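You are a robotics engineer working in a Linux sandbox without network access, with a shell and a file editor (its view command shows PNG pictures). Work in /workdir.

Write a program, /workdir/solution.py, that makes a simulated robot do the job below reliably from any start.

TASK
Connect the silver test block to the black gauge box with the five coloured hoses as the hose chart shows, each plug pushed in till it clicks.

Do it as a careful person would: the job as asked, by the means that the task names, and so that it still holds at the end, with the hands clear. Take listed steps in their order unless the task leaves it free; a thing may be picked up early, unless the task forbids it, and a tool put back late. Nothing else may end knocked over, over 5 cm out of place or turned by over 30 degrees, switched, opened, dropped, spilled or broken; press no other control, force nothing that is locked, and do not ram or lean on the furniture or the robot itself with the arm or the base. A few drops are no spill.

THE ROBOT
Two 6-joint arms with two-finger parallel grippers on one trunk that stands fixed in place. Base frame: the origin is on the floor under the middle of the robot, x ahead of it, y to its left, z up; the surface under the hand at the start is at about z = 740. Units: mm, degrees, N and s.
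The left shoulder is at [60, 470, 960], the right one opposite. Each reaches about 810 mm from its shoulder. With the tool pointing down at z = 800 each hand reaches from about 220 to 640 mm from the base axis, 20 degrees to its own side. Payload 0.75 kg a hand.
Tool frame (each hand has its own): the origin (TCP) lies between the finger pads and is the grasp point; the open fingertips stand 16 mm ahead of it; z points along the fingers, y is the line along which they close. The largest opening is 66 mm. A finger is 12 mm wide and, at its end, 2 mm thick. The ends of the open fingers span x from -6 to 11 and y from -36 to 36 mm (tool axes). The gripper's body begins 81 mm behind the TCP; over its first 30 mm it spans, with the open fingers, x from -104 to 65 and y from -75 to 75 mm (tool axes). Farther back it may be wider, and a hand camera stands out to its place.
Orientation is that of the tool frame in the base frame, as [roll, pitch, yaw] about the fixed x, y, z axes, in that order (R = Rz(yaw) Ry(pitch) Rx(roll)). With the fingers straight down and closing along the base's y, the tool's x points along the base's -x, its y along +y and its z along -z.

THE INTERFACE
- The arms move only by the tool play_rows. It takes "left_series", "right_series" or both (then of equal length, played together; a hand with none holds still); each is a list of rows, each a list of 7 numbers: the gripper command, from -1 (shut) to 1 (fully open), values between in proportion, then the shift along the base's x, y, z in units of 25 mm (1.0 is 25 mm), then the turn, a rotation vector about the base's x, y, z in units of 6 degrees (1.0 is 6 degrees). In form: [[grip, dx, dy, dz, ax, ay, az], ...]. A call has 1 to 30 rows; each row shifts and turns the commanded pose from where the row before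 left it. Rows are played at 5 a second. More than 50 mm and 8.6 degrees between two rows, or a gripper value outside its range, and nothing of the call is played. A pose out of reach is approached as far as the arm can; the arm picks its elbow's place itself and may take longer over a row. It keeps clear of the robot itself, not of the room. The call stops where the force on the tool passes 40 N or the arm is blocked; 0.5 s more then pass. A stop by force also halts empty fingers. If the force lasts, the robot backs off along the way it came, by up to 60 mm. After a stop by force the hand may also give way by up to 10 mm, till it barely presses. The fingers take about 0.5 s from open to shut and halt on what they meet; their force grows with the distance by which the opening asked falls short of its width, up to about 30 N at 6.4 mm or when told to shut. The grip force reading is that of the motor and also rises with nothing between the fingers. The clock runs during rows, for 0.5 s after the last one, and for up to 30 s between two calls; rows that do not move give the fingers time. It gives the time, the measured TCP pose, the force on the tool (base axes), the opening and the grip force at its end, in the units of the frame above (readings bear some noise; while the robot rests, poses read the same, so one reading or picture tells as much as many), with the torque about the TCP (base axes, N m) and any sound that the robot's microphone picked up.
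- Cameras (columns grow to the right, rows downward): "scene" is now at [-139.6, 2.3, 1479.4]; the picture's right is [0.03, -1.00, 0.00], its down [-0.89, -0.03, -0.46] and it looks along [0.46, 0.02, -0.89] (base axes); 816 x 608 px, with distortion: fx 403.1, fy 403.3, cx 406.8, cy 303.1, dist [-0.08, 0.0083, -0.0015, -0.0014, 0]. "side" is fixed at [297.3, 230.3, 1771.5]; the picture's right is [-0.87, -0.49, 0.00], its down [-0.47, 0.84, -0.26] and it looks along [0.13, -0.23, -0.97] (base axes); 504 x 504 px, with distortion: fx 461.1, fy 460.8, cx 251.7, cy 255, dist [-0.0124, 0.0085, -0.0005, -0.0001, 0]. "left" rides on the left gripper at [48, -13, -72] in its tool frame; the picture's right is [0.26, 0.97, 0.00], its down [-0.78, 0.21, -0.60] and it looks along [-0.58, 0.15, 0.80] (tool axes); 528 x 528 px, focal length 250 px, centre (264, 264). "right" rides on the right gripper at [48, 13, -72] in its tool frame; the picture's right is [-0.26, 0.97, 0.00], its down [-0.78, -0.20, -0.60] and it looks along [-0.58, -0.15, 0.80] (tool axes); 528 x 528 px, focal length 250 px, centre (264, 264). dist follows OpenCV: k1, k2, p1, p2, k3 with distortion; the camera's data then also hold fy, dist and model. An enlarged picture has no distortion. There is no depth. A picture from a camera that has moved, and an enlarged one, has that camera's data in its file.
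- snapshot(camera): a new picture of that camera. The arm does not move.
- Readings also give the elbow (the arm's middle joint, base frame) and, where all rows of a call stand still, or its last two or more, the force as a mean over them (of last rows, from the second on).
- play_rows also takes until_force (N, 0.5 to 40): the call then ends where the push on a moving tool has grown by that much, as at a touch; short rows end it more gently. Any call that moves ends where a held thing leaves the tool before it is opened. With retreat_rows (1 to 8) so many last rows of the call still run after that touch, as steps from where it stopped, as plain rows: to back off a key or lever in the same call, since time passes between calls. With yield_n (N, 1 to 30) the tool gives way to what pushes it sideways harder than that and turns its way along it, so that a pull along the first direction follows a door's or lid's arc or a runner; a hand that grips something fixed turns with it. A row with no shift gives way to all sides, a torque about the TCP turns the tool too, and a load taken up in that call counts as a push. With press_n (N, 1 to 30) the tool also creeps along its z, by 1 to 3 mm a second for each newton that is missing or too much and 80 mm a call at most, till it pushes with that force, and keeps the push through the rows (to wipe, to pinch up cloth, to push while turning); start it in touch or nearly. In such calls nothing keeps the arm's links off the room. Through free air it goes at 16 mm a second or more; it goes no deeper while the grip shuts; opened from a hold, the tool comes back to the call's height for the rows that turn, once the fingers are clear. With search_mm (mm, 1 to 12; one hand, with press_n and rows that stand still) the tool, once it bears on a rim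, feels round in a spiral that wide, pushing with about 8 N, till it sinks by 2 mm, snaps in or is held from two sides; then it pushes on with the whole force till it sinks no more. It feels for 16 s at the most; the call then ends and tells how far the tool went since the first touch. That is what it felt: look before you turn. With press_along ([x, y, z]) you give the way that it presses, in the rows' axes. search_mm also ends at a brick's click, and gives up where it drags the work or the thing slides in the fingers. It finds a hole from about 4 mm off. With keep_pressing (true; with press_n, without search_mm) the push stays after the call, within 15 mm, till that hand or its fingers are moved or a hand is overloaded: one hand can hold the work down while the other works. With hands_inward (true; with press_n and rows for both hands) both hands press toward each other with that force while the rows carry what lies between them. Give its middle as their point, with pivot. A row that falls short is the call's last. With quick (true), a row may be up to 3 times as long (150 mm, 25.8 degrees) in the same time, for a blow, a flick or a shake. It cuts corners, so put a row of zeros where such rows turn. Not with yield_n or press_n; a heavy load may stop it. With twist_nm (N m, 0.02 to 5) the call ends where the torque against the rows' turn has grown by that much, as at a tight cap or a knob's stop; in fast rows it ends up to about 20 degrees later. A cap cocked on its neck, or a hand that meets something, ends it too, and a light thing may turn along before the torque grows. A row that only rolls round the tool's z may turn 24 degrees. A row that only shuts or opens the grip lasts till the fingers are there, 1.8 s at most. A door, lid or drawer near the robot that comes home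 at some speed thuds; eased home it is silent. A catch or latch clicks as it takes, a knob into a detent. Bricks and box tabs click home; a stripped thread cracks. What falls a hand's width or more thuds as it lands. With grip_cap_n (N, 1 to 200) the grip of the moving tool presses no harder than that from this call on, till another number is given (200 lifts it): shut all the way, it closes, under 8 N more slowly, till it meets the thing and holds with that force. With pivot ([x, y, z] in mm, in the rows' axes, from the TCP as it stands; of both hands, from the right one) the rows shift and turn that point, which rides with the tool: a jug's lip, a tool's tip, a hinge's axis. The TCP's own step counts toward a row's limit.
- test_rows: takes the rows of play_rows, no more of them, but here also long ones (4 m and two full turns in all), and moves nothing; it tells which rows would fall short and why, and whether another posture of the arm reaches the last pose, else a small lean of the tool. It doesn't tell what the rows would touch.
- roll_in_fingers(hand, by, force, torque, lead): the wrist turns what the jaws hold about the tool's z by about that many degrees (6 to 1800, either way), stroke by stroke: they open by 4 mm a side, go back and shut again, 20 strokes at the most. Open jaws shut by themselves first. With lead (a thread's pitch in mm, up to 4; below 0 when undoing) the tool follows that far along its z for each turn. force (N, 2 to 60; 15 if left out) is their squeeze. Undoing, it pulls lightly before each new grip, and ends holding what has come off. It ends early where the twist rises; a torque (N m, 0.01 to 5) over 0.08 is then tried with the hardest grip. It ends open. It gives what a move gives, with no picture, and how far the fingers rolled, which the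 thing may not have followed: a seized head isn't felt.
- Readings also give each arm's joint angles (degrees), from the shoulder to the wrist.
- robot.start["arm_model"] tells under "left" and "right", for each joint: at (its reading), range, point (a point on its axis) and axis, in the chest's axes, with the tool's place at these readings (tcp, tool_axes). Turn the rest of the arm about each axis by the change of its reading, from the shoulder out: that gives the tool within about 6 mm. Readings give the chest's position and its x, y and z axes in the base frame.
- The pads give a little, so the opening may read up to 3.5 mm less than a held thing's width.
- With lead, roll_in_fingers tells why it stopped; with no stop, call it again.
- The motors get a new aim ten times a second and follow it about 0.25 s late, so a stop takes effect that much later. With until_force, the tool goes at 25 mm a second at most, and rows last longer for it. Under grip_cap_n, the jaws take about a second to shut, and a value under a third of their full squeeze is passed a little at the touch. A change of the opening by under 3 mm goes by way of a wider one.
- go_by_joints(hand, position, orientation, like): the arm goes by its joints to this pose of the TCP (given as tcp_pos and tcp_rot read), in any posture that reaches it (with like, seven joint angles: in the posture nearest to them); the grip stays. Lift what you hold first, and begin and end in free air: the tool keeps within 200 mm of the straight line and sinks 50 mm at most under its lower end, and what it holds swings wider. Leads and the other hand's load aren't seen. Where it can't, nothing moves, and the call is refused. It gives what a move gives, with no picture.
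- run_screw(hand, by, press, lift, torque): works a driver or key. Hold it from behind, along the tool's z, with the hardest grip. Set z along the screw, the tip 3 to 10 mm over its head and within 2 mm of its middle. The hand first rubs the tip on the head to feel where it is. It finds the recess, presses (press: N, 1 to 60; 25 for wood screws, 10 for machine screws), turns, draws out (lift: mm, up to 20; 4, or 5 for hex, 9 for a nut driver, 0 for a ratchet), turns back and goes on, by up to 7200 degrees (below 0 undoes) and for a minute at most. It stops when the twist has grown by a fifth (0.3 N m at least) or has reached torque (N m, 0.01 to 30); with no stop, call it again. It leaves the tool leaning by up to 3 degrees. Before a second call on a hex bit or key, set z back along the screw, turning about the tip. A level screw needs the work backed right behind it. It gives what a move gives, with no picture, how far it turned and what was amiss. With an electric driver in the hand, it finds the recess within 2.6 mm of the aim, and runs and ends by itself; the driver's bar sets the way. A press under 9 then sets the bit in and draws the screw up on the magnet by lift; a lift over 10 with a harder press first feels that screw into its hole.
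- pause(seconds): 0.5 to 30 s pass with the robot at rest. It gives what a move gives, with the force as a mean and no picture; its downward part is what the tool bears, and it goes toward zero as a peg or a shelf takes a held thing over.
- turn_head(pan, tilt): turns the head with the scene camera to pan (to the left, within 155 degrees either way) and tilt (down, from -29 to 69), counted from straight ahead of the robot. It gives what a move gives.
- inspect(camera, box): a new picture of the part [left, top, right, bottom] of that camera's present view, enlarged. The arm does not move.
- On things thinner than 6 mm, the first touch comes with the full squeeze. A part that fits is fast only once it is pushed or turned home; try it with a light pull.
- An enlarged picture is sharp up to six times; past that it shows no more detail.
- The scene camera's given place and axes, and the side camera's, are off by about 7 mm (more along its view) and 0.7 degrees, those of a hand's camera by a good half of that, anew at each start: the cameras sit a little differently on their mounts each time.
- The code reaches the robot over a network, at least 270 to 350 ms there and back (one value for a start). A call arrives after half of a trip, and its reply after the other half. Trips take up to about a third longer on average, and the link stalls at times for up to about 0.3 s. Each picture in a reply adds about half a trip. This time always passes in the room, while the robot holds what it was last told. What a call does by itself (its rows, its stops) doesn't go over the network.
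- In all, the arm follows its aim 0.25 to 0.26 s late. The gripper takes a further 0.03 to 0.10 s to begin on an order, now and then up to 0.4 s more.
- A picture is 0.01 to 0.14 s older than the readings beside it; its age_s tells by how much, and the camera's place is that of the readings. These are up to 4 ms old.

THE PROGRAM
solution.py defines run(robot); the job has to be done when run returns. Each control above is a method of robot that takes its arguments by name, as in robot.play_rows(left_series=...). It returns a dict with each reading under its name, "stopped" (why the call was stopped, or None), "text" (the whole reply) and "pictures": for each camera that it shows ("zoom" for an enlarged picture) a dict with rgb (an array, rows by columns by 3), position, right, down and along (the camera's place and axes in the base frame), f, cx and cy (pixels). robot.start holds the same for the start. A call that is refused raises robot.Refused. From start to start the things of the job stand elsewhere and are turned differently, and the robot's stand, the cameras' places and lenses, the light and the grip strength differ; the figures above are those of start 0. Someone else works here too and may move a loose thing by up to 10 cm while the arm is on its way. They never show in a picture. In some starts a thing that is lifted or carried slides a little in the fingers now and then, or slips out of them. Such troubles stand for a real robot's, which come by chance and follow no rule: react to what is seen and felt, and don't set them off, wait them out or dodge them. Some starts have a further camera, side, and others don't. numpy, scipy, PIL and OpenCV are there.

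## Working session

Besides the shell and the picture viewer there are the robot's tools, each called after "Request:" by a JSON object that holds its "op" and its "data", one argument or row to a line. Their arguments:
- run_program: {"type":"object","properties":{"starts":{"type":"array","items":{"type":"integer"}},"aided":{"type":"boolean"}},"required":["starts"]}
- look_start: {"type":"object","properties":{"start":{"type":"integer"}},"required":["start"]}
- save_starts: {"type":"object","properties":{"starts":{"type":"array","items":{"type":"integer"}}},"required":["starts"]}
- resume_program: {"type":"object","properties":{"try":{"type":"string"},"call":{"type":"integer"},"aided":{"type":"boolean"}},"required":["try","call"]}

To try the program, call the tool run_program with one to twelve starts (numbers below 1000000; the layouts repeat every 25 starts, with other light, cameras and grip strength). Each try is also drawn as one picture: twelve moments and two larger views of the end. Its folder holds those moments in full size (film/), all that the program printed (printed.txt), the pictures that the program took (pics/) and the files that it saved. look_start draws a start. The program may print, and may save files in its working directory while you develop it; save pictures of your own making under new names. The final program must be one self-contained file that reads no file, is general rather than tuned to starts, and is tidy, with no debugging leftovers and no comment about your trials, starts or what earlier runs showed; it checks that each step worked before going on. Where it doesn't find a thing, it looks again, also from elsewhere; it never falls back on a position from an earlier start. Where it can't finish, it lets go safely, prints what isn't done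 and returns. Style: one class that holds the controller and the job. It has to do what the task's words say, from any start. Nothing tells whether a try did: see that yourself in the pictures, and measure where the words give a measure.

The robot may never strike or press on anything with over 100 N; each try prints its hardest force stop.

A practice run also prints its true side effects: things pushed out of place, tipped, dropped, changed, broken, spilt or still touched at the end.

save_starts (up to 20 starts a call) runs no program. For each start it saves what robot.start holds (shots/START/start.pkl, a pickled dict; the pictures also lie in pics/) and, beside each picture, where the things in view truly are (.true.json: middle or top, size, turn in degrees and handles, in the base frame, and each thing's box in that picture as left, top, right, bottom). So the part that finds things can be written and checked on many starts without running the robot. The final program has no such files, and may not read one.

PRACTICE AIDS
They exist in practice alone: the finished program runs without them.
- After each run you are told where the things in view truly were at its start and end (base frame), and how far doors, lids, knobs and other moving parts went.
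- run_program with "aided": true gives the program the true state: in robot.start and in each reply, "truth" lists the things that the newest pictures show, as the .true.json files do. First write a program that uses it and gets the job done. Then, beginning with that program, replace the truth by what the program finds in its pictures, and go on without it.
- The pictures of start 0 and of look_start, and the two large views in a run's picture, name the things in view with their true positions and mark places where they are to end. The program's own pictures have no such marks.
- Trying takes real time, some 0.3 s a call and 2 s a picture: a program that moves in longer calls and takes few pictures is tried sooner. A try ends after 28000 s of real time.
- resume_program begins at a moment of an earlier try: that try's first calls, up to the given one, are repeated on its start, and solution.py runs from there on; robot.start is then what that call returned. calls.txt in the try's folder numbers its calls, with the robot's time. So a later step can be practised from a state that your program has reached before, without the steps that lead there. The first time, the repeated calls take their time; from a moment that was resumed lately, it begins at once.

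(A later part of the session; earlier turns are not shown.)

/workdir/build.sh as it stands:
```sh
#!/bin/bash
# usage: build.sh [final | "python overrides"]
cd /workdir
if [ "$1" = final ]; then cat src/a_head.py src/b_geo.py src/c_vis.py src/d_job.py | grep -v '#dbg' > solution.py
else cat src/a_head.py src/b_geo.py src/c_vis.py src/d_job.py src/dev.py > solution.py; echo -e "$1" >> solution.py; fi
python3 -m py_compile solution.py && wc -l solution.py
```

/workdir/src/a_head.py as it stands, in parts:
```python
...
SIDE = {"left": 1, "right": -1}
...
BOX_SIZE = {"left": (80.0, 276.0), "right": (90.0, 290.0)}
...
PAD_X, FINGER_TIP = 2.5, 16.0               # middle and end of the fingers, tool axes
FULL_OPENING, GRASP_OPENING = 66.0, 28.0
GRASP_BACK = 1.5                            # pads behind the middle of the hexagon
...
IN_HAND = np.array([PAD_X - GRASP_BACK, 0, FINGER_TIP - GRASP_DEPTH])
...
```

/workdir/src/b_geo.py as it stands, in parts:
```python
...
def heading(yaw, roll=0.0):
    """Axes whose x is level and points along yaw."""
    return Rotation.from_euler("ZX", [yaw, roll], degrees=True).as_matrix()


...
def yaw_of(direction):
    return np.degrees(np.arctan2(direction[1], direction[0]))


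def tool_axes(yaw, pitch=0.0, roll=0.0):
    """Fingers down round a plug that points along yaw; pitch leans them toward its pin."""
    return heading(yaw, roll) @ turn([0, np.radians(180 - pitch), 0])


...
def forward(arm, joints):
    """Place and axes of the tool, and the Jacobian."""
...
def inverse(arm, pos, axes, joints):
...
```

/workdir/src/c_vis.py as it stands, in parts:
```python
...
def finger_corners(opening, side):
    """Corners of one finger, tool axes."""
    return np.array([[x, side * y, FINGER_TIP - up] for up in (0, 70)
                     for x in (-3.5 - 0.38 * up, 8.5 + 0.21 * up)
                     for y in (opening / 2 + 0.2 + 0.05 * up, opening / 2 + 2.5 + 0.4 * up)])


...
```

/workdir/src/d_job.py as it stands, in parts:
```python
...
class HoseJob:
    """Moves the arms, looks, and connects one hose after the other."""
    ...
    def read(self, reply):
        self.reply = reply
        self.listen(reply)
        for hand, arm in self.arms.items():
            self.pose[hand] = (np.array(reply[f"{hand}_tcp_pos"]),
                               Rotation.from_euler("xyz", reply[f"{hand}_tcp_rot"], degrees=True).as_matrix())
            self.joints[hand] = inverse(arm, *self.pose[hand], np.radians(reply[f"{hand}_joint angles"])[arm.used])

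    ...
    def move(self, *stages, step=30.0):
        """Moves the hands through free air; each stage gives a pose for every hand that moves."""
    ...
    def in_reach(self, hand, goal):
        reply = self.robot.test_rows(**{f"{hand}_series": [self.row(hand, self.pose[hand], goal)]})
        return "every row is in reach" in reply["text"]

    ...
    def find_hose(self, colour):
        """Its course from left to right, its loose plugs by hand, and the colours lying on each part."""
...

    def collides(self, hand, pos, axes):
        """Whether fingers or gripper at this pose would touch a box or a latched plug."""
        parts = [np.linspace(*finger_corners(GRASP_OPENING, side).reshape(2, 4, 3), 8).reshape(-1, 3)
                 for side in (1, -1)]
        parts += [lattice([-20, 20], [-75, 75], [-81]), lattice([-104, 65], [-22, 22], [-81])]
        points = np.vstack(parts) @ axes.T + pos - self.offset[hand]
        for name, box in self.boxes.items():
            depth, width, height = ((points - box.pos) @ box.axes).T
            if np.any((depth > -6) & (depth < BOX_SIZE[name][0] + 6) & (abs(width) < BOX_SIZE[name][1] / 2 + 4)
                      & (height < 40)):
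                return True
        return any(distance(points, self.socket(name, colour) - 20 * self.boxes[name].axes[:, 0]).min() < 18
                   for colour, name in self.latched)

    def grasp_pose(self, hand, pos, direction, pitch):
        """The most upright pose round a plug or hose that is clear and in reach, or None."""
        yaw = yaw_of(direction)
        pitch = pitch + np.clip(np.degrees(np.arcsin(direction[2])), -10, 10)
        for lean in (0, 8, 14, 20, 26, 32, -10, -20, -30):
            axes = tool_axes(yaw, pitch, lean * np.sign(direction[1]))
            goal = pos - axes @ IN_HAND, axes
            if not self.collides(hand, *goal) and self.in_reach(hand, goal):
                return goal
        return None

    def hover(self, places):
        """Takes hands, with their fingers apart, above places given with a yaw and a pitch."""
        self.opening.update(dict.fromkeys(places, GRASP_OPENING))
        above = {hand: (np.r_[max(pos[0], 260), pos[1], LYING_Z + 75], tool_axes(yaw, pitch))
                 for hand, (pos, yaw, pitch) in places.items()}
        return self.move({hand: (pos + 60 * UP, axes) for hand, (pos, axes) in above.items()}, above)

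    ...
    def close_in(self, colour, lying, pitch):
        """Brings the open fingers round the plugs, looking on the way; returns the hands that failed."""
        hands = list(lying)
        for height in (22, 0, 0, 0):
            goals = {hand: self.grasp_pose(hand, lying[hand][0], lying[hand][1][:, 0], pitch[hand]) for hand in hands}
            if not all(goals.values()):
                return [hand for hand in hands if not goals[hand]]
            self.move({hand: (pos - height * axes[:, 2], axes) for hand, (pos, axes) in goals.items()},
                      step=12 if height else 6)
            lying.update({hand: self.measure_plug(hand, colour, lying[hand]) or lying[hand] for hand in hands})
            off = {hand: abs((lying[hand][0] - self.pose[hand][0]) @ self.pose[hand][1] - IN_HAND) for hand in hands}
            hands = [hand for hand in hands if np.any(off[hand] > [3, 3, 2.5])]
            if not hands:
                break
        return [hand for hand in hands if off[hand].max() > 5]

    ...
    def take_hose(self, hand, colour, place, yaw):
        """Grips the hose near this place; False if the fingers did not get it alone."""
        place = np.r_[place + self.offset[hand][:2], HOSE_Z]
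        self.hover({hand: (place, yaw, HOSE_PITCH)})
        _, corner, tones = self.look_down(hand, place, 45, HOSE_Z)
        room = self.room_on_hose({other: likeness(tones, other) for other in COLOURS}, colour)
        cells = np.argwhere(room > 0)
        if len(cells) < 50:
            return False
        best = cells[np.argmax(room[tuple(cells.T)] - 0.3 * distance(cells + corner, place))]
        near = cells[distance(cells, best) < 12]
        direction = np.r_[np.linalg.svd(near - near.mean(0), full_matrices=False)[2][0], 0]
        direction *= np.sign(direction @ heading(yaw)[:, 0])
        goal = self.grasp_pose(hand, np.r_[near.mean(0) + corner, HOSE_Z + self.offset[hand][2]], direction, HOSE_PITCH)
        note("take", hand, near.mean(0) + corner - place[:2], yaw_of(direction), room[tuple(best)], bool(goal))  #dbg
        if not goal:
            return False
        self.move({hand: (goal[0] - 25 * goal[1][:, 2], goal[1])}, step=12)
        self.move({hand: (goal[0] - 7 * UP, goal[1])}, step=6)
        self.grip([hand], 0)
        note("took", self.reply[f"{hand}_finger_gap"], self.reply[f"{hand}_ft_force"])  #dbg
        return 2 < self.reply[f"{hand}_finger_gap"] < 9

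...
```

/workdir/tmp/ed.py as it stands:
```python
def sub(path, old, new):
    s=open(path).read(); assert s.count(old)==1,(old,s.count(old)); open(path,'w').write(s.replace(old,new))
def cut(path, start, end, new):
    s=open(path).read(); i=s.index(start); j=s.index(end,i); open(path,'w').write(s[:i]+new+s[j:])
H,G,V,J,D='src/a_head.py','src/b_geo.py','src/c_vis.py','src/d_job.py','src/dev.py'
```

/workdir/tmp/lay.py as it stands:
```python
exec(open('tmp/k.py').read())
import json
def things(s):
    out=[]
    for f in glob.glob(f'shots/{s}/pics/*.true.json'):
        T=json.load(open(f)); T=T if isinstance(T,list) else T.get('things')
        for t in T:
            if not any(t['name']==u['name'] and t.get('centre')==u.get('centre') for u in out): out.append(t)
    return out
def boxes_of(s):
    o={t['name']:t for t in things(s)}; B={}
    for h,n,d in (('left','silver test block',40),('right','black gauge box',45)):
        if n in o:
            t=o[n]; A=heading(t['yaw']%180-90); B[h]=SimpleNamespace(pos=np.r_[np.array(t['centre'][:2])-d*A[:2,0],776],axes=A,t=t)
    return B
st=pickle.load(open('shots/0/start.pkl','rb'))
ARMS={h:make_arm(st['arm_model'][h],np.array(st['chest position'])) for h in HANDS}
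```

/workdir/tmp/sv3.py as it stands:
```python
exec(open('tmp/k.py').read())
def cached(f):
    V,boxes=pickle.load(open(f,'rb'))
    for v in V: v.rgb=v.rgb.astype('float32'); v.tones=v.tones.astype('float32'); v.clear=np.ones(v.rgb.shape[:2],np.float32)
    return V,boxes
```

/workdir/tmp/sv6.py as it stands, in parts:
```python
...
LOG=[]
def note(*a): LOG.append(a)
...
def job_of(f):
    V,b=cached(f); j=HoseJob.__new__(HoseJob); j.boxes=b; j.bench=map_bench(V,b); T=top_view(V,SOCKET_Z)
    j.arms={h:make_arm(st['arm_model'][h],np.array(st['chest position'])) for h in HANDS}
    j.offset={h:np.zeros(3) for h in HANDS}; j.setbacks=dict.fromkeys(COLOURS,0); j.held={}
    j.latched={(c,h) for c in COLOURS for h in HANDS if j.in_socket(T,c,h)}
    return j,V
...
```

View /workdir/runs/026_start10/film.png

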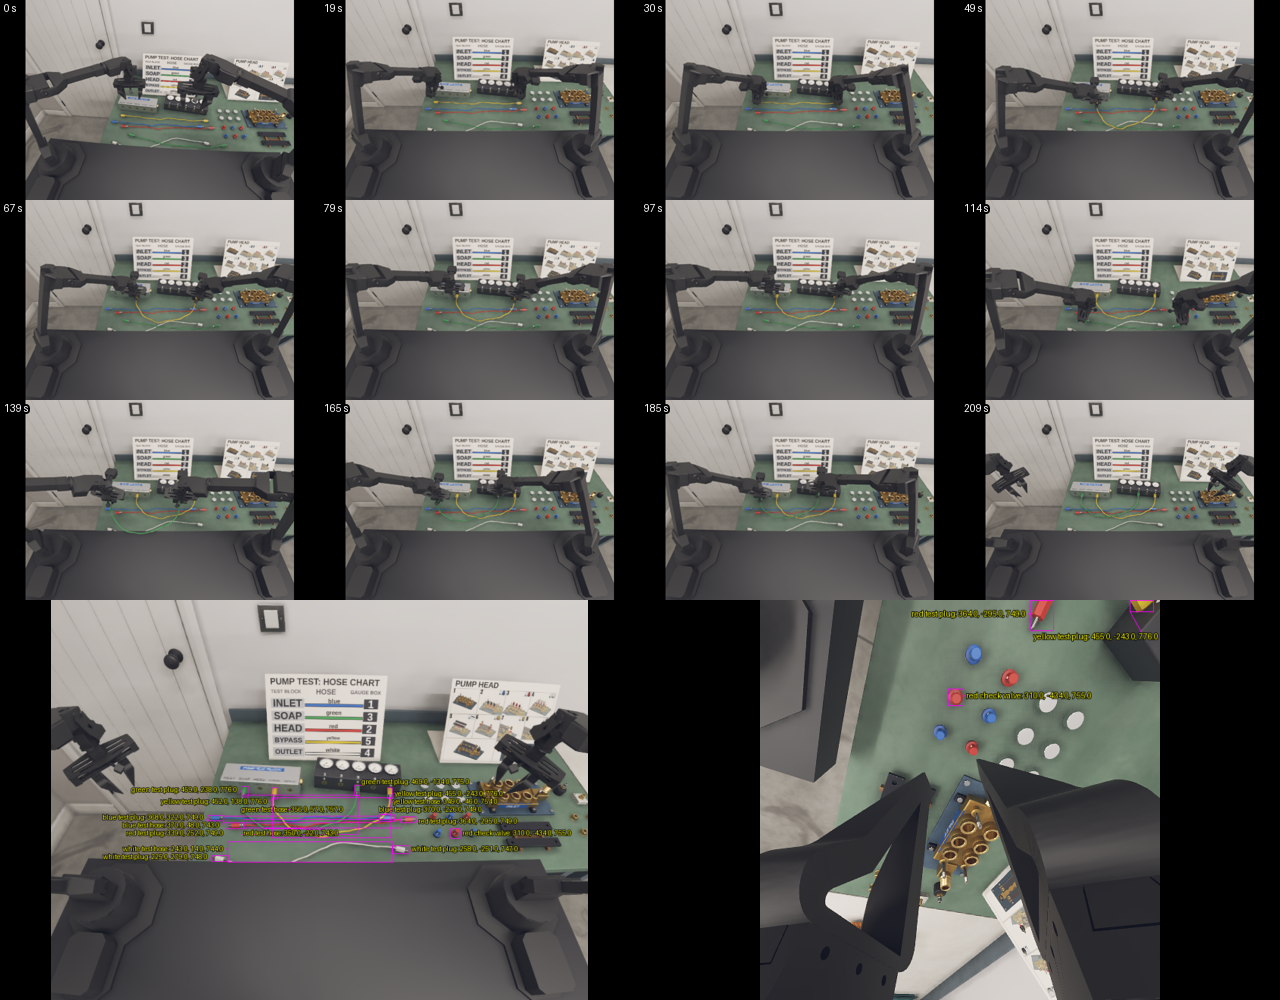

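```bash
cd /workdir; cat > tmp/t1.py <<'E'
exec(open('tmp/sv6.py').read().split("if __name__")[0])
j,V=job_of('tmp/sc/024_start3_0011.pkl')
print(j.boxes)
j.boxes['left']=SimpleNamespace(pos=np.array([424.75,229.25,776]),axes=heading(5.7)); j.boxes['right']=SimpleNamespace(pos=np.array([440.5,-74.25,776]),axes=heading(-7.35))
j.offset['left']=np.array([27.15,-7.25,2.4])
arm=j.arms['left']; print(np.degrees(arm.range).T, np.degrees(arm.at))
pos=np.array([417.15,326.75,750.9])
print((pos-j.offset['left']-j.boxes['left'].pos)@j.boxes['left'].axes)
for lean in (0,8,14,20,26,32,-10,-20,-30,-40):
    axes=tool_axes(90.7,22,lean); g=pos-axes@IN_HAND
    q=inverse(arm,np.array([390,334,823.]),tool_axes(90,22),arm.at+[0,0,0,0,0,np.radians(-90)])
    q=inverse(arm,g,axes,q)
    print(lean,axes[:,2],j.collides('left',g,axes),np.degrees(q))
E
python3 tmp/t1.py; python3 tmp/lay.py | head -60
```

```text
{'left': namespace(pos=array([424.75, 229.25, 776.  ]), axes=array([[ 1. , -0.1,  0. ],
       [ 0.1,  1. ,  0. ],
       [ 0. ,  0. ,  1. ]])), 'right': namespace(pos=array([440.75, -74.25, 776.  ]), axes=array([[ 0.99,  0.13,  0.  ],
       [-0.13,  0.99, -0.  ],
       [-0.  ,  0.  ,  1.  ]]))}
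[[-175. -104.    2. -175. -105. -175.]
 [ 175.   70.  178.  175.  126.  175.]] [50.5   9.28 75.31  0.01 96.02 50.38]
[-24.17 107.68 -27.5 ]
0 [-0.    0.37 -0.93] True [  31.68   35.19  103.14  -22.39   55.95 -222.69]
8 [-0.13  0.37 -0.92] True [  29.79   38.44   96.84  -16.61   63.84 -231.22]
14 [-0.23  0.37 -0.9 ] True [  28.53   41.31   91.83  -13.31   70.17 -236.42]
20 [-0.32  0.37 -0.87] True [  27.38   44.52   86.58  -10.68   76.73 -240.84]
26 [-0.41  0.37 -0.83] True [  26.35   48.05   81.1    -8.56   83.48 -244.65]
32 [-0.5   0.37 -0.79] True [  25.44   51.86   75.36   -6.83   90.38 -247.98]
-10 [ 0.16  0.38 -0.91] True [  34.34   32.24  110.34  -32.7    47.54 -208.55]
-20 [ 0.31  0.38 -0.87] True [  37.3    30.71  116.65  -47.21   41.87 -189.64]
-30 [ 0.46  0.38 -0.8 ] False [  40.49   30.82  121.9   -64.74   40.45 -167.06]
-40 [ 0.59  0.38 -0.71] False [  43.77   32.73  125.86  -81.09   43.85 -144.89]
```

```bash
cd /workdir; cat tmp/lay.py; ls shots/3/pics
```

```text
exec(open('tmp/k.py').read())
import json
def things(s):
    out=[]
    for f in glob.glob(f'shots/{s}/pics/*.true.json'):
        T=json.load(open(f)); T=T if isinstance(T,list) else T.get('things')
        for t in T:
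            if not any(t['name']==u['name'] and t.get('centre')==u.get('centre') for u in out): out.append(t)
    return out
def boxes_of(s):
    o={t['name']:t for t in things(s)}; B={}
    for h,n,d in (('left','silver test block',40),('right','black gauge box',45)):
        if n in o:
            t=o[n]; A=heading(t['yaw']%180-90); B[h]=SimpleNamespace(pos=np.r_[np.array(t['centre'][:2])-d*A[:2,0],776],axes=A,t=t)
    return B
st=pickle.load(open('shots/0/start.pkl','rb'))
ARMS={h:make_arm(st['arm_model'][h],np.array(st['chest position'])) for h in HANDS}
000_left.json
000_left.png
000_left.true.json
000_right.json
000_right.png
000_right.true.json
000_scene.json
000_scene.png
000_scene.true.json
000_side.json
000_side.png
000_side.true.json
```

```bash
cd /workdir; cat > tmp/t2.py <<'E'
exec(open('tmp/lay.py').read())
for s in range(25):
    B=boxes_of(s); line=f'{s:2d} '+' '.join(f"{h[0]}({b.pos[0]:.0f},{b.pos[1]:.0f},{yaw_of(b.axes[:,0]):.0f})" for h,b in B.items()); 
    for t in things(s):
        if 'plug' in t['name']:
            p=np.array(t['centre'])
            for h,b in B.items():
                d,w,_=(p-b.pos)@b.axes
                g=np.hypot(max(-d,0,d-BOX_SIZE[h][0]),max(abs(w)-BOX_SIZE[h][1]/2,0))
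                if g<48: line+=f"  {t['name'][0]}{'L' if p[1]>0 else 'R'}:{g:.0f}(d{d:.0f},w{w:.0f})"
            if p[0]<232: line+=f"  [{t['name'][0]}{'L' if p[1]>0 else 'R'} x{p[0]:.0f}]"
    print(line, len([t for t in things(s) if 'plug' in t['name']]))
E
python3 tmp/t2.py
```

```text
 0 r(506,-138,8) 10
 1 l(573,125,12)  bL:48(d-48,w93) 10
 2 r(471,-65,-10)  [gL x218] 10
 3 r(465,-84,-8)  yR:33(d-33,w-141) 10
 4 l(583,266,2) 10
 5 l(539,226,22)  yL:31(d-31,w125) 10
 6 r(508,-30,-5)  [gR x230] 10
 7  10
 8 r(484,-86,6)  [gL x223] 10
 9 l(451,166,0)  yL:44(d-44,w25) 10
10 l(468,187,-4)  [wL x225] 10
11 l(538,289,-9) 10
12 l(514,283,8) 10
13 r(480,-149,-13)  yR:37(d-37,w-119) 10
14 r(467,-123,-4)  [gR x225]  [rL x188]  yR:45(d-45,w-121) 10
15 l(442,119,3)  [gL x227]  yL:27(d-27,w74) 10
16 r(462,-69,-6)  [wL x230] 10
17 r(523,-85,5)  [gR x222] 10
18 r(545,-217,-10)  yR:47(d-47,w-148) 10
19 l(486,228,-5)  [gL x214]  [gR x216]  yL:44(d-44,w-27) 10
20  10
21 l(550,88,7) 10
22 r(514,-139,0)  [gR x230] 10
23 l(532,65,6)  yL:28(d-28,w119) 10
24 r(519,-34,-2)  yR:22(d-22,w-132) 10
```

```bash
cd /workdir; python3 - <<'E'
exec(open('tmp/ed.py').read())
sub(J,'''    def collides(self, hand, pos, axes):
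        """Whether fingers or gripper at this pose would touch a box or a latched plug."""
        parts = [np.linspace(*finger_corners(GRASP_OPENING, side).reshape(2, 4, 3), 8).reshape(-1, 3)
                 for side in (1, -1)]''','''    def collides(self, hand, pos, axes, opening):
        """Whether fingers or gripper at this pose would touch a box or a latched plug."""
        parts = [np.linspace(*finger_corners(opening, side).reshape(2, 4, 3), 8).reshape(-1, 3) for side in (1, -1)]''')
sub(J,'''            if np.any((depth > -6) & (depth < BOX_SIZE[name][0] + 6) & (abs(width) < BOX_SIZE[name][1] / 2 + 4)
                      & (height < 40)):''','''            if np.any((depth > -2) & (depth < BOX_SIZE[name][0] + 4) & (abs(width) < BOX_SIZE[name][1] / 2 + 4)
                      & (height < 34)):''')
cut(J,'    def grasp_pose(','    def hover(','''    def grasp_pose(self, hand, pos, direction, pitch):
        """The most upright pose round a plug or hose that is clear and in reach, and its opening; or None."""
        pitch = pitch + np.clip(np.degrees(np.arcsin(direction[2])), -10, 10)
        for twist in (0, -10 * SIDE[hand]):
            for lean in (0, 8, 14, 20, 26, 32, -8, -14, -19, -24, -30):
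                axes = tool_axes(yaw_of(direction) + twist, pitch, lean * np.sign(direction[1]))
                goal = pos - axes @ IN_HAND, axes
                openings = [gap for gap in (NARROW_OPENING, GRASP_OPENING) if not self.collides(hand, *goal, gap)]
                if openings and self.in_reach(hand, goal):
                    note("  grasp", hand, twist, lean, openings)  #dbg
                    return *goal, openings[-1]
        return None

''')
sub(J,'''            self.move({hand: (pos - height * axes[:, 2], axes) for hand, (pos, axes) in goals.items()},
''','''            self.opening.update({hand: min(goal[2], self.opening[hand]) for hand, goal in goals.items()})
            self.move({hand: (pos - height * axes[:, 2], axes) for hand, (pos, axes, _) in goals.items()},
''')
sub(J,'''        self.move({hand: (goal[0] - 25 * goal[1][:, 2], goal[1])}, step=12)
''','''        self.opening[hand] = NARROW_OPENING
        self.move({hand: (goal[0] - 25 * goal[1][:, 2], goal[1])}, step=12)
''')
sub(H,'FULL_OPENING, GRASP_OPENING = 66.0, 28.0','FULL_OPENING, GRASP_OPENING, NARROW_OPENING = 66.0, 28.0, 22.0')
E
cat > tmp/t1.py <<'E'
exec(open('tmp/sv6.py').read().split("if __name__")[0])
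def ik(j,hand,goal):
    arm=j.arms[hand]; s=SIDE[hand]
    q=inverse(arm,np.array([390,300*s,823.]),tool_axes(90*s,22),np.radians([35,35,103,-22,56,138]))
    q=inverse(arm,*goal,q); j.q=np.degrees(q)
    return np.linalg.norm(forward(arm,q)[0]-goal[0])<2 and np.all(q>arm.range[:,0]) and np.all(q<arm.range[:,1])
HoseJob.in_reach=ik
for f in sorted(glob.glob('tmp/sc/*_001?.pkl')):
    j,V=job_of(f)
    for c in ('yellow','blue'):
        for h,p in j.find_hose(c).plugs.items():
            g=j.grasp_pose(h,p.pos,heading(p.yaw)[:,0],22); d=((p.pos-j.boxes[h].pos)@j.boxes[h].axes)[0]
            if d>-50: print(f[11:-4],c,h,round(d),LOG[-1][2:] if g else None,j.q)
E
python3 tmp/t1.py
```

```text
start10_0010 yellow right -49 (0, 0, [22.0, 28.0]) [ 37.85  40.6   92.43 -19.48  62.28 139.26]
start1_0013 blue left -47 (0, 0, [22.0, 28.0]) [ 38.73  59.6   53.17 -17.13  81.76 133.34]
start3_0011 yellow left -24 (0, -19, [22.0, 28.0]) [ 38.76  28.43 122.35 -48.39  39.99 173.19]
start3_0011 yellow right -30 (0, -8, [22.0]) [ 48.45  39.64  94.96 -25.1   58.1  150.75]
start5_0010 yellow left -34 (0, -8, [22.0, 28.0]) [ 29.55  37.63  99.2  -29.72  51.64 141.49]
start6_0011 yellow right -28 (0, 0, [22.0, 28.0]) [ 37.16  47.91  77.21 -17.06  70.84 140.02]
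start6_0011 yellow left -36 (0, -8, [22.0, 28.0]) [ 30.59  41.73  90.55 -28.96  54.23 135.61]
start9_0011 yellow left -42 (0, 0, [22.0]) [ 48.75  44.45  84.37 -18.53  66.47 138.46]
```

```bash
cd /workdir; ./build.sh "ROUNDS=9"
```

```text
1330 solution.py
```

Request:
{"op": "run_program", "data": {
  "starts": [12,13,14,15,16,17,18,20,21,22,23,24],
  "aided": true
}}

```text
start 12: the program ran to its end; ended at 1072 s after 685 calls; force stops 0; side effects: none; picture: runs/027_start12/film.png
truly, at the start (base frame, mm): blue test hose middle [363.0, 116.0, 743.0]; blue test plug middle [366.0, 390.0, 749.0], turned 0.0 degrees; blue test plug middle [361.0, -158.0, 749.0], turned 1.0 degrees; green test hose middle [242.0, 124.0, 743.0]; green test plug middle [244.0, 398.0, 749.0], turned 150.0 degrees; green test plug middle [239.0, -150.0, 749.0], turned 0.0 degrees; red test hose middle [259.0, 20.0, 743.0]; red test plug middle [264.0, 294.0, 749.0], turned 3.0 degrees; red test plug middle [254.0, -254.0, 749.0], turned 0.0 degrees; yellow test hose middle [402.0, 92.0, 743.0]; yellow test plug middle [407.0, 366.0, 749.0], turned 0.0 degrees; yellow test plug middle [398.0, -182.0, 749.0], turned 5.0 degrees; white test hose middle [295.0, 121.0, 743.0]; white test plug middle [310.0, 395.0, 749.0], turned 147.0 degrees; white test plug middle [280.0, -152.0, 749.0], turned -2.0 degrees; silver test block middle [554.0, 289.0, 773.0], turned -82.0 degrees
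truly, at the end (base frame, mm): blue test hose middle [359.0, 116.0, 743.0]; blue test plug middle [366.0, 390.0, 749.0], turned 177.0 degrees; blue test plug middle [361.0, -158.0, 749.0], turned 178.0 degrees; green test hose middle [362.0, 200.0, 750.0]; green test plug middle [492.0, 369.0, 757.0], turned -88.0 degrees; green test plug middle [216.0, -18.0, 747.0], turned -20.0 degrees; red test hose middle [360.0, 164.0, 758.0]; red test plug middle [503.0, 281.0, 776.0], turned -83.0 degrees; red test plug middle [487.0, 27.0, 776.0], turned -107.0 degrees; yellow test hose middle [358.0, 69.0, 755.0]; yellow test plug middle [411.0, 251.0, 748.0], turned -38.0 degrees; yellow test plug middle [438.0, -130.0, 776.0], turned 99.0 degrees; white test hose middle [356.0, 72.0, 754.0]; white test plug middle [518.0, 182.0, 776.0], turned -25.0 degrees; white test plug middle [455.0, -78.0, 776.0], turned -167.0 degrees; blue check valve middle [310.0, -391.0, 755.0], turned 130.0 degrees
Not connected: blue hose at the test block, blue hose at the gauge box, green hose at the test block, green hose at the gauge box, yellow hose at the test block

start 13: the program ran to its end; ended at 527 s after 353 calls; force stops 0; side effects: none; picture: runs/027_start13/film.png
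truly, at the start (base frame, mm): blue test hose middle [368.0, 28.0, 743.0]; blue test plug middle [370.0, 302.0, 749.0], turned 0.0 degrees; blue test plug middle [367.0, -246.0, 749.0], turned 2.0 degrees; green test hose middle [243.0, 19.0, 743.0]; green test plug middle [242.0, 293.0, 749.0], turned 171.0 degrees; green test plug middle [245.0, -255.0, 749.0], turned 1.0 degrees; red test hose middle [314.0, -34.0, 743.0]; red test plug middle [305.0, 240.0, 749.0], turned 6.0 degrees; red test plug middle [324.0, -307.0, 749.0], turned 3.0 degrees; yellow test hose middle [425.0, 18.0, 743.0]; yellow test plug middle [432.0, 292.0, 749.0], turned -1.0 degrees; yellow test plug middle [417.0, -256.0, 749.0], turned 4.0 degrees; white test hose middle [293.0, 48.0, 743.0]; white test plug middle [281.0, 321.0, 749.0], turned 155.0 degrees; white test plug middle [304.0, -226.0, 749.0], turned 3.0 degrees; black gauge box middle [524.0, -159.0, 776.0], turned -103.0 degrees
truly, at the end (base frame, mm): blue test hose middle [346.0, 111.0, 757.0]; blue test plug middle [455.0, 269.0, 776.0], turned 60.0 degrees; blue test plug middle [492.0, -39.0, 776.0], turned -104.0 degrees; green test hose middle [350.0, 38.0, 759.0]; green test plug middle [463.0, 219.0, 776.0], turned -61.0 degrees; green test plug middle [468.0, -146.0, 776.0], turned 80.0 degrees; red test hose middle [343.0, 43.0, 754.0]; red test plug middle [472.0, 170.0, 776.0], turned -54.0 degrees; red test plug middle [480.0, -93.0, 776.0], turned 96.0 degrees; yellow test hose middle [425.0, 18.0, 743.0]; yellow test plug middle [432.0, 292.0, 749.0], turned -1.0 degrees; yellow test plug middle [417.0, -256.0, 749.0], turned 4.0 degrees; white test hose middle [341.0, -51.0, 758.0]; white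 test plug middle [489.0, 72.0, 776.0], turned -82.0 degrees; white test plug middle [456.0, -200.0, 776.0], turned 32.0 degrees; blue check valve middle [310.0, -491.0, 755.0], turned 130.0 degrees
Not connected: yellow hose at the test block, yellow hose at the gauge box

start 14: the program ran to its end; ended at 588 s after 414 calls; force stops 2, the hardest at 40 N; side effects: none; picture: runs/027_start14/film.png
truly, at the start (base frame, mm): blue test hose middle [344.0, 41.0, 743.0]; blue test plug middle [375.0, 311.0, 749.0], turned 2.0 degrees; blue test plug middle [367.0, -228.0, 749.0], turned -166.0 degrees; green test hose middle [227.0, 31.0, 743.0]; green test plug middle [247.0, 303.0, 749.0], turned 179.0 degrees; green test plug middle [225.0, -243.0, 749.0], turned 3.0 degrees; red test hose middle [272.0, -28.0, 745.0]; red test plug middle [188.0, 227.0, 748.0], turned -133.0 degrees; red test plug middle [304.0, -299.0, 747.0], turned 6.0 degrees; yellow test hose middle [416.0, 34.0, 743.0]; yellow test plug middle [418.0, 308.0, 749.0], turned 0.0 degrees; yellow test plug middle [414.0, -240.0, 749.0], turned 8.0 degrees; white test hose middle [369.0, -49.0, 745.0]; white test plug middle [335.0, 223.0, 748.0], turned -2.0 degrees; white test plug middle [403.0, -320.0, 748.0], turned -176.0 degrees; black gauge box middle [512.0, -126.0, 776.0], turned -94.0 degrees
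truly, at the end (base frame, mm): blue test hose middle [331.0, 124.0, 754.0]; blue test plug middle [460.0, 268.0, 775.0], turned 21.0 degrees; blue test plug middle [463.0, -12.0, 776.0], turned -100.0 degrees; green test hose middle [343.0, 52.0, 760.0]; green test plug middle [475.0, 221.0, 776.0], turned 106.0 degrees; green test plug middle [454.0, -121.0, 776.0], turned 83.0 degrees; red test hose middle [350.0, 65.0, 761.0]; red test plug middle [489.0, 173.0, 776.0], turned 107.0 degrees; red test plug middle [458.0, -67.0, 776.0], turned 86.0 degrees; yellow test hose middle [417.0, 34.0, 745.0]; yellow test plug middle [418.0, 308.0, 748.0], turned -177.0 degrees; yellow test plug middle [414.0, -241.0, 747.0], turned -3.0 degrees; white test hose middle [353.0, -44.0, 757.0]; white test plug middle [519.0, 77.0, 776.0], turned -73.0 degrees; white test plug middle [451.0, -176.0, 776.0], turned -95.0 degrees; blue check valve middle [310.0, -491.0, 755.0], turned 130.0 degrees
Not connected: yellow hose at the test block, yellow hose at the gauge box

start 15: the program ran to its end; ended at 667 s after 478 calls; force stops 3, the hardest at 48 N; side effects: none; picture: runs/027_start15/film.png
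truly, at the start (base frame, mm): blue test hose middle [374.0, -4.0, 743.0]; blue test plug middle [380.0, 270.0, 749.0], turned 0.0 degrees; blue test plug middle [368.0, -278.0, 749.0], turned 1.0 degrees; green test hose middle [231.0, -68.0, 743.0]; green test plug middle [227.0, 206.0, 749.0], turned 171.0 degrees; green test plug middle [234.0, -342.0, 749.0], turned 2.0 degrees; red test hose middle [338.0, -48.0, 743.0]; red test plug middle [343.0, 226.0, 749.0], turned 4.0 degrees; red test plug middle [333.0, -322.0, 749.0], turned 0.0 degrees; yellow test hose middle [408.0, -83.0, 743.0]; yellow test plug middle [411.0, 191.0, 749.0], turned 0.0 degrees; yellow test plug middle [405.0, -357.0, 749.0], turned 5.0 degrees; white test hose middle [282.0, -107.0, 743.0]; white test plug middle [293.0, 167.0, 749.0], turned 168.0 degrees; white test plug middle [270.0, -381.0, 749.0], turned -2.0 degrees; silver test block middle [482.0, 121.0, 773.0], turned -87.0 degrees
truly, at the end (base frame, mm): blue test hose middle [329.0, 41.0, 762.0]; blue test plug middle [425.0, 218.0, 776.0], turned -85.0 degrees; blue test plug middle [469.0, -71.0, 776.0], turned 84.0 degrees; green test hose middle [328.0, -5.0, 762.0]; green test plug middle [428.0, 168.0, 776.0], turned -74.0 degrees; green test plug middle [460.0, -181.0, 776.0], turned -109.0 degrees; red test hose middle [315.0, 6.0, 764.0]; red test plug middle [429.0, 118.0, 776.0], turned 92.0 degrees; red test plug middle [465.0, -126.0, 776.0], turned 87.0 degrees; yellow test hose middle [326.0, -107.0, 756.0]; yellow test plug middle [432.0, 67.0, 776.0], turned 93.0 degrees; yellow test plug middle [449.0, -290.0, 776.0], turned 94.0 degrees; white test hose middle [318.0, -112.0, 756.0];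 white test plug middle [435.0, 18.0, 776.0], turned -66.0 degrees; white test plug middle [454.0, -236.0, 776.0], turned 120.0 degrees; red check valve middle [310.0, -484.0, 755.0], turned 170.0 degrees
All five hoses are connected.

start 16: the program ran to its end; ended at 600 s after 392 calls; force stops 0; side effects: none; picture: runs/027_start16/film.png
truly, at the start (base frame, mm): blue test hose middle [374.0, 67.0, 743.0]; blue test plug middle [382.0, 341.0, 749.0], turned -1.0 degrees; blue test plug middle [366.0, -207.0, 749.0], turned 0.0 degrees; green test hose middle [289.0, -10.0, 748.0]; green test plug middle [275.0, 260.0, 747.0], turned -164.0 degrees; green test plug middle [256.0, -282.0, 747.0], turned -10.0 degrees; red test hose middle [320.0, 46.0, 743.0]; red test plug middle [317.0, 320.0, 749.0], turned 169.0 degrees; red test plug middle [322.0, -228.0, 749.0], turned 1.0 degrees; yellow test hose middle [417.0, 8.0, 743.0]; yellow test plug middle [413.0, 282.0, 749.0], turned 1.0 degrees; yellow test plug middle [420.0, -266.0, 749.0], turned 7.0 degrees; white test hose middle [284.0, 64.0, 745.0]; white test plug middle [230.0, 329.0, 747.0], turned -173.0 degrees; white test plug middle [286.0, -202.0, 747.0], turned -17.0 degrees; black gauge box middle [507.0, -74.0, 776.0], turned -96.0 degrees
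truly, at the end (base frame, mm): blue test hose middle [342.0, 189.0, 756.0]; blue test plug middle [483.0, 325.0, 776.0], turned 98.0 degrees; blue test plug middle [462.0, 41.0, 776.0], turned -98.0 degrees; green test hose middle [355.0, 105.0, 757.0]; green test plug middle [492.0, 275.0, 776.0], turned 102.0 degrees; green test plug middle [451.0, -68.0, 776.0], turned 84.0 degrees; red test hose middle [345.0, 114.0, 755.0]; red test plug middle [502.0, 226.0, 776.0], turned 64.0 degrees; red test plug middle [456.0, -13.0, 776.0], turned -100.0 degrees; yellow test hose middle [362.0, 8.0, 755.0]; yellow test plug middle [512.0, 177.0, 776.0], turned -62.0 degrees; yellow test plug middle [439.0, -177.0, 776.0], turned 85.0 degrees; white test hose middle [352.0, 13.0, 759.0]; white test plug middle [522.0, 128.0, 776.0], turned 102.0 degrees; white test plug middle [445.0, -123.0, 776.0], turned 84.0 degrees; blue check valve middle [310.0, -441.0, 755.0], turned 130.0 degrees
All five hoses are connected.

start 17: the program ran to its end; ended at 811 s after 517 calls; force stops 2, the hardest at 48 N; side effects: none; picture: runs/027_start17/film.png
truly, at the start (base frame, mm): blue test hose middle [373.0, 87.0, 743.0]; blue test plug middle [370.0, 361.0, 749.0], turned -178.0 degrees; blue test plug middle [373.0, -187.0, 749.0], turned 1.0 degrees; green test hose middle [229.0, 93.0, 743.0]; green test plug middle [237.0, 367.0, 749.0], turned 169.0 degrees; green test plug middle [222.0, -181.0, 749.0], turned -1.0 degrees; red test hose middle [354.0, 17.0, 746.0]; red test plug middle [399.0, 282.0, 748.0], turned 158.0 degrees; red test plug middle [375.0, -255.0, 747.0], turned 8.0 degrees; yellow test hose middle [428.0, 74.0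, 743.0]; yellow test plug middle [427.0, 348.0, 749.0], turned 1.0 degrees; yellow test plug middle [427.0, -200.0, 749.0], turned 6.0 degrees; white test hose middle [301.0, 92.0, 744.0]; white test plug middle [313.0, 366.0, 747.0], turned 179.0 degrees; white test plug middle [297.0, -182.0, 747.0], turned -1.0 degrees; black gauge box middle [568.0, -81.0, 776.0], turned -85.0 degrees
truly, at the end (base frame, mm): blue test hose middle [363.0, 173.0, 757.0]; blue test plug middle [469.0, 336.0, 776.0], turned 89.0 degrees; blue test plug middle [500.0, 24.0, 776.0], turned -87.0 degrees; green test hose middle [384.0, 90.0, 763.0]; green test plug middle [470.0, 285.0, 776.0], turned 94.0 degrees; green test plug middle [510.0, -86.0, 776.0], turned -136.0 degrees; red test hose middle [376.0, 65.0, 757.0]; red test plug middle [470.0, 236.0, 776.0], turned 91.0 degrees; red test plug middle [505.0, -32.0, 776.0], turned 96.0 degrees; yellow test hose middle [393.0, -7.0, 760.0]; yellow test plug middle [471.0, 186.0, 776.0], turned -78.0 degrees; yellow test plug middle [521.0, -195.0, 776.0], turned -79.0 degrees; white test hose middle [267.0, 98.0, 744.0]; white test plug middle [312.0, 364.0, 747.0], turned 164.0 degrees; white test plug middle [295.0, -170.0, 747.0], turned 14.0 degrees; blue check valve middle [310.0, -441.0, 755.0], turned 130.0 degrees
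Not connected: white hose at the test block, white hose at the gauge box

start 18: the program ran to its end; ended at 467 s after 316 calls; force stops 0; side effects: th green hose a is still touched; picture: runs/027_start18/film.png
truly, at the start (base frame, mm): blue test hose middle [420.0, -67.0, 743.0]; blue test plug middle [426.0, 207.0, 749.0], turned 0.0 degrees; blue test plug middle [415.0, -341.0, 749.0], turned 1.0 degrees; green test hose middle [282.0, -202.0, 744.0]; green test plug middle [280.0, 71.0, 747.0], turned -179.0 degrees; green test plug middle [292.0, -472.0, 748.0], turned 15.0 degrees; red test hose middle [376.0, -136.0, 743.0]; red test plug middle [392.0, 137.0, 749.0], turned 2.0 degrees; red test plug middle [361.0, -410.0, 749.0], turned -3.0 degrees; yellow test hose middle [485.0, -81.0, 743.0]; yellow test plug middle [497.0, 193.0, 749.0], turned -2.0 degrees; yellow test plug middle [473.0, -355.0, 749.0], turned 3.0 degrees; white test hose middle [315.0, -144.0, 746.0]; white test plug middle [343.0, 127.0, 747.0], turned -1.0 degrees; white test plug middle [264.0, -412.0, 751.0], turned 169.0 degrees; black gauge box middle [589.0, -225.0, 776.0], turned -100.0 degrees
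truly, at the end (base frame, mm): blue test hose middle [447.0, 59.0, 758.0]; blue test plug middle [595.0, 185.0, 776.0], turned -93.0 degrees; blue test plug middle [553.0, -106.0, 776.0], turned -98.0 degrees; green test hose middle [160.0, -191.0, 48.0]; green test plug middle [135.0, -55.0, 154.0], turned 165.0 degrees; green test plug middle [146.0, -126.0, 56.0], turned -117.0 degrees; red test hose middle [434.0, -17.0, 755.0]; red test plug middle [590.0, 85.0, 776.0], turned -92.0 degrees; red test plug middle [542.0, -160.0, 776.0], turned 99.0 degrees; yellow test hose middle [438.0, -128.0, 756.0]; yellow test plug middle [587.0, 35.0, 776.0], turned -90.0 degrees; yellow test plug middle [512.0, -322.0, 776.0], turned 83.0 degrees; white test hose middle [422.0, -118.0, 757.0]; white test plug middle [584.0, -15.0, 776.0], turned -93.0 degrees; white test plug middle [522.0, -268.0, 776.0], turned -100.0 degrees; blue check valve middle [360.0, -478.0, 755.0], turned 90.0 degrees
Not connected: green hose at the test block, green hose at the gauge box

start 20: the program ran to its end; ended at 520 s after 367 calls; force stops 0; side effects: none; picture: runs/027_start20/film.png
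truly, at the start (base frame, mm): blue test hose middle [415.0, 59.0, 743.0]; blue test plug middle [421.0, 333.0, 749.0], turned 0.0 degrees; blue test plug middle [410.0, -215.0, 749.0], turned 1.0 degrees; green test hose middle [296.0, 5.0, 743.0]; green test plug middle [281.0, 279.0, 749.0], turned 174.0 degrees; green test plug middle [312.0, -268.0, 749.0], turned 4.0 degrees; red test hose middle [373.0, 94.0, 743.0]; red test plug middle [378.0, 368.0, 749.0], turned 4.0 degrees; red test plug middle [368.0, -180.0, 749.0], turned 0.0 degrees; yellow test hose middle [476.0, 9.0, 743.0]; yellow test plug middle [466.0, 283.0, 749.0], turned 3.0 degrees; yellow test plug middle [486.0, -265.0, 749.0], turned 8.0 degrees; white test hose middle [322.0, 79.0, 743.0]; white test plug middle [327.0, 353.0, 749.0], turned 170.0 degrees; white test plug middle [317.0, -195.0, 749.0], turned 0.0 degrees; blue check valve middle [360.0, -327.0, 755.0], turned 90.0 degrees
truly, at the end (base frame, mm): blue test hose middle [420.0, 178.0, 761.0]; blue test plug middle [514.0, 334.0, 776.0], turned 82.0 degrees; blue test plug middle [574.0, 30.0, 776.0], turned -93.0 degrees; green test hose middle [431.0, 99.0, 765.0]; green test plug middle [509.0, 284.0, 776.0], turned -97.0 degrees; green test plug middle [572.0, -80.0, 776.0], turned -92.0 degrees; red test hose middle [408.0, 101.0, 755.0]; red test plug middle [503.0, 234.0, 776.0], turned 59.0 degrees; red test plug middle [573.0, -25.0, 776.0], turned -94.0 degrees; yellow test hose middle [430.0, -7.0, 755.0]; yellow test plug middle [498.0, 184.0, 776.0], turned -85.0 degrees; yellow test plug middle [568.0, -189.0, 776.0], turned 119.0 degrees; white test hose middle [404.0, -7.0, 755.0]; white test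 plug middle [492.0, 135.0, 776.0], turned -35.0 degrees; white test plug middle [571.0, -135.0, 776.0], turned -100.0 degrees; blue check valve middle [360.0, -441.0, 755.0], turned 130.0 degrees
All five hoses are connected.

start 21: the program ran to its end; ended at 630 s after 459 calls; force stops 0; side effects: none; picture: runs/027_start21/film.png
truly, at the start (base frame, mm): blue test hose middle [417.0, -64.0, 743.0]; blue test plug middle [417.0, 210.0, 749.0], turned 180.0 degrees; blue test plug middle [420.0, -338.0, 749.0], turned -12.0 degrees; green test hose middle [291.0, -158.0, 743.0]; green test plug middle [316.0, 115.0, 749.0], turned 145.0 degrees; green test plug middle [265.0, -431.0, 749.0], turned -4.0 degrees; red test hose middle [354.0, -138.0, 743.0]; red test plug middle [376.0, 135.0, 749.0], turned -1.0 degrees; red test plug middle [332.0, -411.0, 749.0], turned -4.0 degrees; yellow test hose middle [445.0, -142.0, 743.0]; yellow test plug middle [488.0, 129.0, 749.0], turned -9.0 degrees; yellow test plug middle [400.0, -412.0, 749.0], turned 170.0 degrees; white test hose middle [329.0, -62.0, 743.0]; white test plug middle [337.0, 212.0, 749.0], turned 149.0 degrees; white test plug middle [321.0, -336.0, 749.0], turned -1.0 degrees; silver test block middle [590.0, 93.0, 773.0], turned -83.0 degrees
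truly, at the end (base frame, mm): blue test hose middle [405.0, 9.0, 758.0]; blue test plug middle [527.0, 186.0, 776.0], turned -63.0 degrees; blue test plug middle [527.0, -123.0, 776.0], turned 151.0 degrees; green test hose middle [424.0, -55.0, 762.0]; green test plug middle [532.0, 136.0, 776.0], turned 95.0 degrees; green test plug middle [535.0, -232.0, 776.0], turned 93.0 degrees; red test hose middle [403.0, -54.0, 754.0]; red test plug middle [538.0, 86.0, 776.0], turned -79.0 degrees; red test plug middle [532.0, -177.0, 776.0], turned -101.0 degrees; yellow test hose middle [436.0, -164.0, 756.0]; yellow test plug middle [544.0, 37.0, 776.0], turned -83.0 degrees; yellow test plug middle [541.0, -342.0, 776.0], turned -88.0 degrees; white test hose middle [413.0, -153.0, 757.0]; white test plug middle [550.0, -13.0, 776.0], turned -83.0 degrees; white test plug middle [537.0, -287.0, 776.0], turned 104.0 degrees; blue check valve middle [360.0, -478.0, 755.0], turned 90.0 degrees
All five hoses are connected.

start 22: the program ran to its end; ended at 626 s after 430 calls; force stops 1, the hardest at 48 N; side effects: none; picture: runs/027_start22/film.png
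truly, at the start (base frame, mm): blue test hose middle [367.0, 42.0, 747.0]; blue test plug middle [374.0, 313.0, 747.0], turned 172.0 degrees; blue test plug middle [404.0, -227.0, 748.0], turned 9.0 degrees; green test hose middle [237.0, -115.0, 743.0]; green test plug middle [244.0, 159.0, 749.0], turned 169.0 degrees; green test plug middle [230.0, -389.0, 749.0], turned -1.0 degrees; red test hose middle [389.0, 13.0, 746.0]; red test plug middle [329.0, 277.0, 747.0], turned 3.0 degrees; red test plug middle [457.0, -250.0, 748.0], turned -173.0 degrees; yellow test hose middle [380.0, -16.0, 745.0]; yellow test plug middle [385.0, 258.0, 747.0], turned 0.0 degrees; yellow test plug middle [383.0, -290.0, 748.0], turned -176.0 degrees; white test hose middle [262.0, -5.0, 743.0]; white test plug middle [274.0, 268.0, 749.0], turned 168.0 degrees; white test plug middle [250.0, -279.0, 749.0], turned -2.0 degrees; black gauge box middle [559.0, -139.0, 776.0], turned -90.0 degrees
truly, at the end (base frame, mm): blue test hose middle [403.0, 118.0, 755.0]; blue test plug middle [537.0, 283.0, 776.0], turned 77.0 degrees; blue test plug middle [503.0, -29.0, 776.0], turned 92.0 degrees; green test hose middle [410.0, 57.0, 764.0]; green test plug middle [526.0, 234.0, 776.0], turned 77.0 degrees; green test plug middle [501.0, -139.0, 776.0], turned 89.0 degrees; red test hose middle [381.0, 61.0, 755.0]; red test plug middle [515.0, 186.0, 776.0], turned -25.0 degrees; red test plug middle [502.0, -84.0, 776.0], turned 90.0 degrees; yellow test hose middle [404.0, -46.0, 753.0]; yellow test plug middle [504.0, 137.0, 776.0], turned -102.0 degrees; yellow test plug middle [501.0, -249.0, 776.0], turned 93.0 degrees; white test hose middle [372.0, -44.0, 755.0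]; white test plug middle [493.0, 88.0, 776.0], turned 76.0 degrees; white test plug middle [502.0, -194.0, 776.0], turned 90.0 degrees; blue check valve middle [310.0, -491.0, 755.0], turned 130.0 degrees
All five hoses are connected.

start 23: the program ran to its end; ended at 633 s after 425 calls; force stops 1, the hardest at 40 N; side effects: none; picture: runs/027_start23/film.png
truly, at the start (base frame, mm): blue test hose middle [423.0, -66.0, 743.0]; blue test plug middle [425.0, 208.0, 749.0], turned 0.0 degrees; blue test plug middle [422.0, -340.0, 749.0], turned 2.0 degrees; green test hose middle [336.0, -162.0, 743.0]; green test plug middle [356.0, 111.0, 749.0], turned 166.0 degrees; green test plug middle [316.0, -435.0, 749.0], turned -3.0 degrees; red test hose middle [384.0, -75.0, 743.0]; red test plug middle [386.0, 199.0, 749.0], turned 4.0 degrees; red test plug middle [382.0, -349.0, 749.0], turned 0.0 degrees; yellow test hose middle [483.0, -93.0, 743.0]; yellow test plug middle [492.0, 180.0, 749.0], turned -1.0 degrees; yellow test plug middle [474.0, -367.0, 749.0], turned 4.0 degrees; white test hose middle [273.0, -119.0, 743.0]; white test plug middle [270.0, 155.0, 749.0], turned 171.0 degrees; white test plug middle [277.0, -393.0, 749.0], turned 2.0 degrees; silver test block middle [572.0, 69.0, 773.0], turned -84.0 degrees
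truly, at the end (base frame, mm): blue test hose middle [401.0, 4.0, 759.0]; blue test plug middle [512.0, 160.0, 776.0], turned -99.0 degrees; blue test plug middle [551.0, -121.0, 776.0], turned -97.0 degrees; green test hose middle [403.0, -51.0, 757.0]; green test plug middle [519.0, 110.0, 776.0], turned 97.0 degrees; green test plug middle [524.0, -227.0, 776.0], turned 76.0 degrees; red test hose middle [383.0, -75.0, 743.0]; red test plug middle [386.0, 199.0, 749.0], turned 171.0 degrees; red test plug middle [382.0, -349.0, 749.0], turned 3.0 degrees; yellow test hose middle [348.0, -143.0, 753.0]; yellow test plug middle [221.0, -28.0, 713.0], turned 90.0 degrees; yellow test plug middle [497.0, -333.0, 776.0], turned 71.0 degrees; white test hose middle [395.0, -155.0, 757.0]; white test plug middle [544.0, -37.0, 775.0], turned -45.0 degrees; white test plug middle [510.0, -280.0, 776.0], turned 104.0 degrees; blue check valve middle [360.0, -478.0, 755.0], turned 90.0 degrees
Not connected: red hose at the test block, red hose at the gauge box, yellow hose at the test block

start 24: the program ran to its end; ended at 421 s after 285 calls; force stops 0; side effects: none; picture: runs/027_start24/film.png
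truly, at the start (base frame, mm): blue test hose middle [461.0, 67.0, 744.0]; blue test plug middle [467.0, 341.0, 748.0], turned -178.0 degrees; blue test plug middle [441.0, -206.0, 747.0], turned -4.0 degrees; green test hose middle [245.0, 102.0, 743.0]; green test plug middle [247.0, 376.0, 749.0], turned 170.0 degrees; green test plug middle [244.0, -172.0, 749.0], turned 1.0 degrees; red test hose middle [293.0, 59.0, 743.0]; red test plug middle [304.0, 333.0, 749.0], turned 2.0 degrees; red test plug middle [282.0, -215.0, 749.0], turned -2.0 degrees; yellow test hose middle [442.0, 101.0, 745.0]; yellow test plug middle [389.0, 368.0, 747.0], turned 3.0 degrees; yellow test plug middle [492.0, -166.0, 748.0], turned -177.0 degrees; white test hose middle [332.0, 155.0, 743.0]; white test plug middle [366.0, 427.0, 749.0], turned 145.0 degrees; white test plug middle [297.0, -117.0, 749.0], turned -6.0 degrees; black gauge box middle [564.0, -36.0, 776.0], turned -92.0 degrees
truly, at the end (base frame, mm): blue test hose middle [461.0, 67.0, 744.0]; blue test plug middle [467.0, 341.0, 747.0], turned -178.0 degrees; blue test plug middle [441.0, -206.0, 747.0], turned -4.0 degrees; green test hose middle [245.0, 102.0, 743.0]; green test plug middle [247.0, 376.0, 749.0], turned 171.0 degrees; green test plug middle [244.0, -172.0, 749.0], turned 1.0 degrees; red test hose middle [381.0, 163.0, 755.0]; red test plug middle [514.0, 290.0, 776.0], turned 74.0 degrees; red test plug middle [508.0, 20.0, 776.0], turned -92.0 degrees; yellow test hose middle [403.0, 49.0, 756.0]; yellow test plug middle [509.0, 240.0, 776.0], turned -91.0 degrees; yellow test plug middle [504.0, -145.0, 776.0], turned -119.0 degrees; white test hose middle [378.0, 57.0, 757.0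]; white test plug middle [505.0, 190.0, 776.0], turned -145.0 degrees; white test plug middle [506.0, -90.0, 776.0], turned 61.0 degrees; blue check valve middle [310.0, -391.0, 755.0], turned 130.0 degrees
Not connected: blue hose at the test block, blue hose at the gauge box, green hose at the test block, green hose at the gauge box
```

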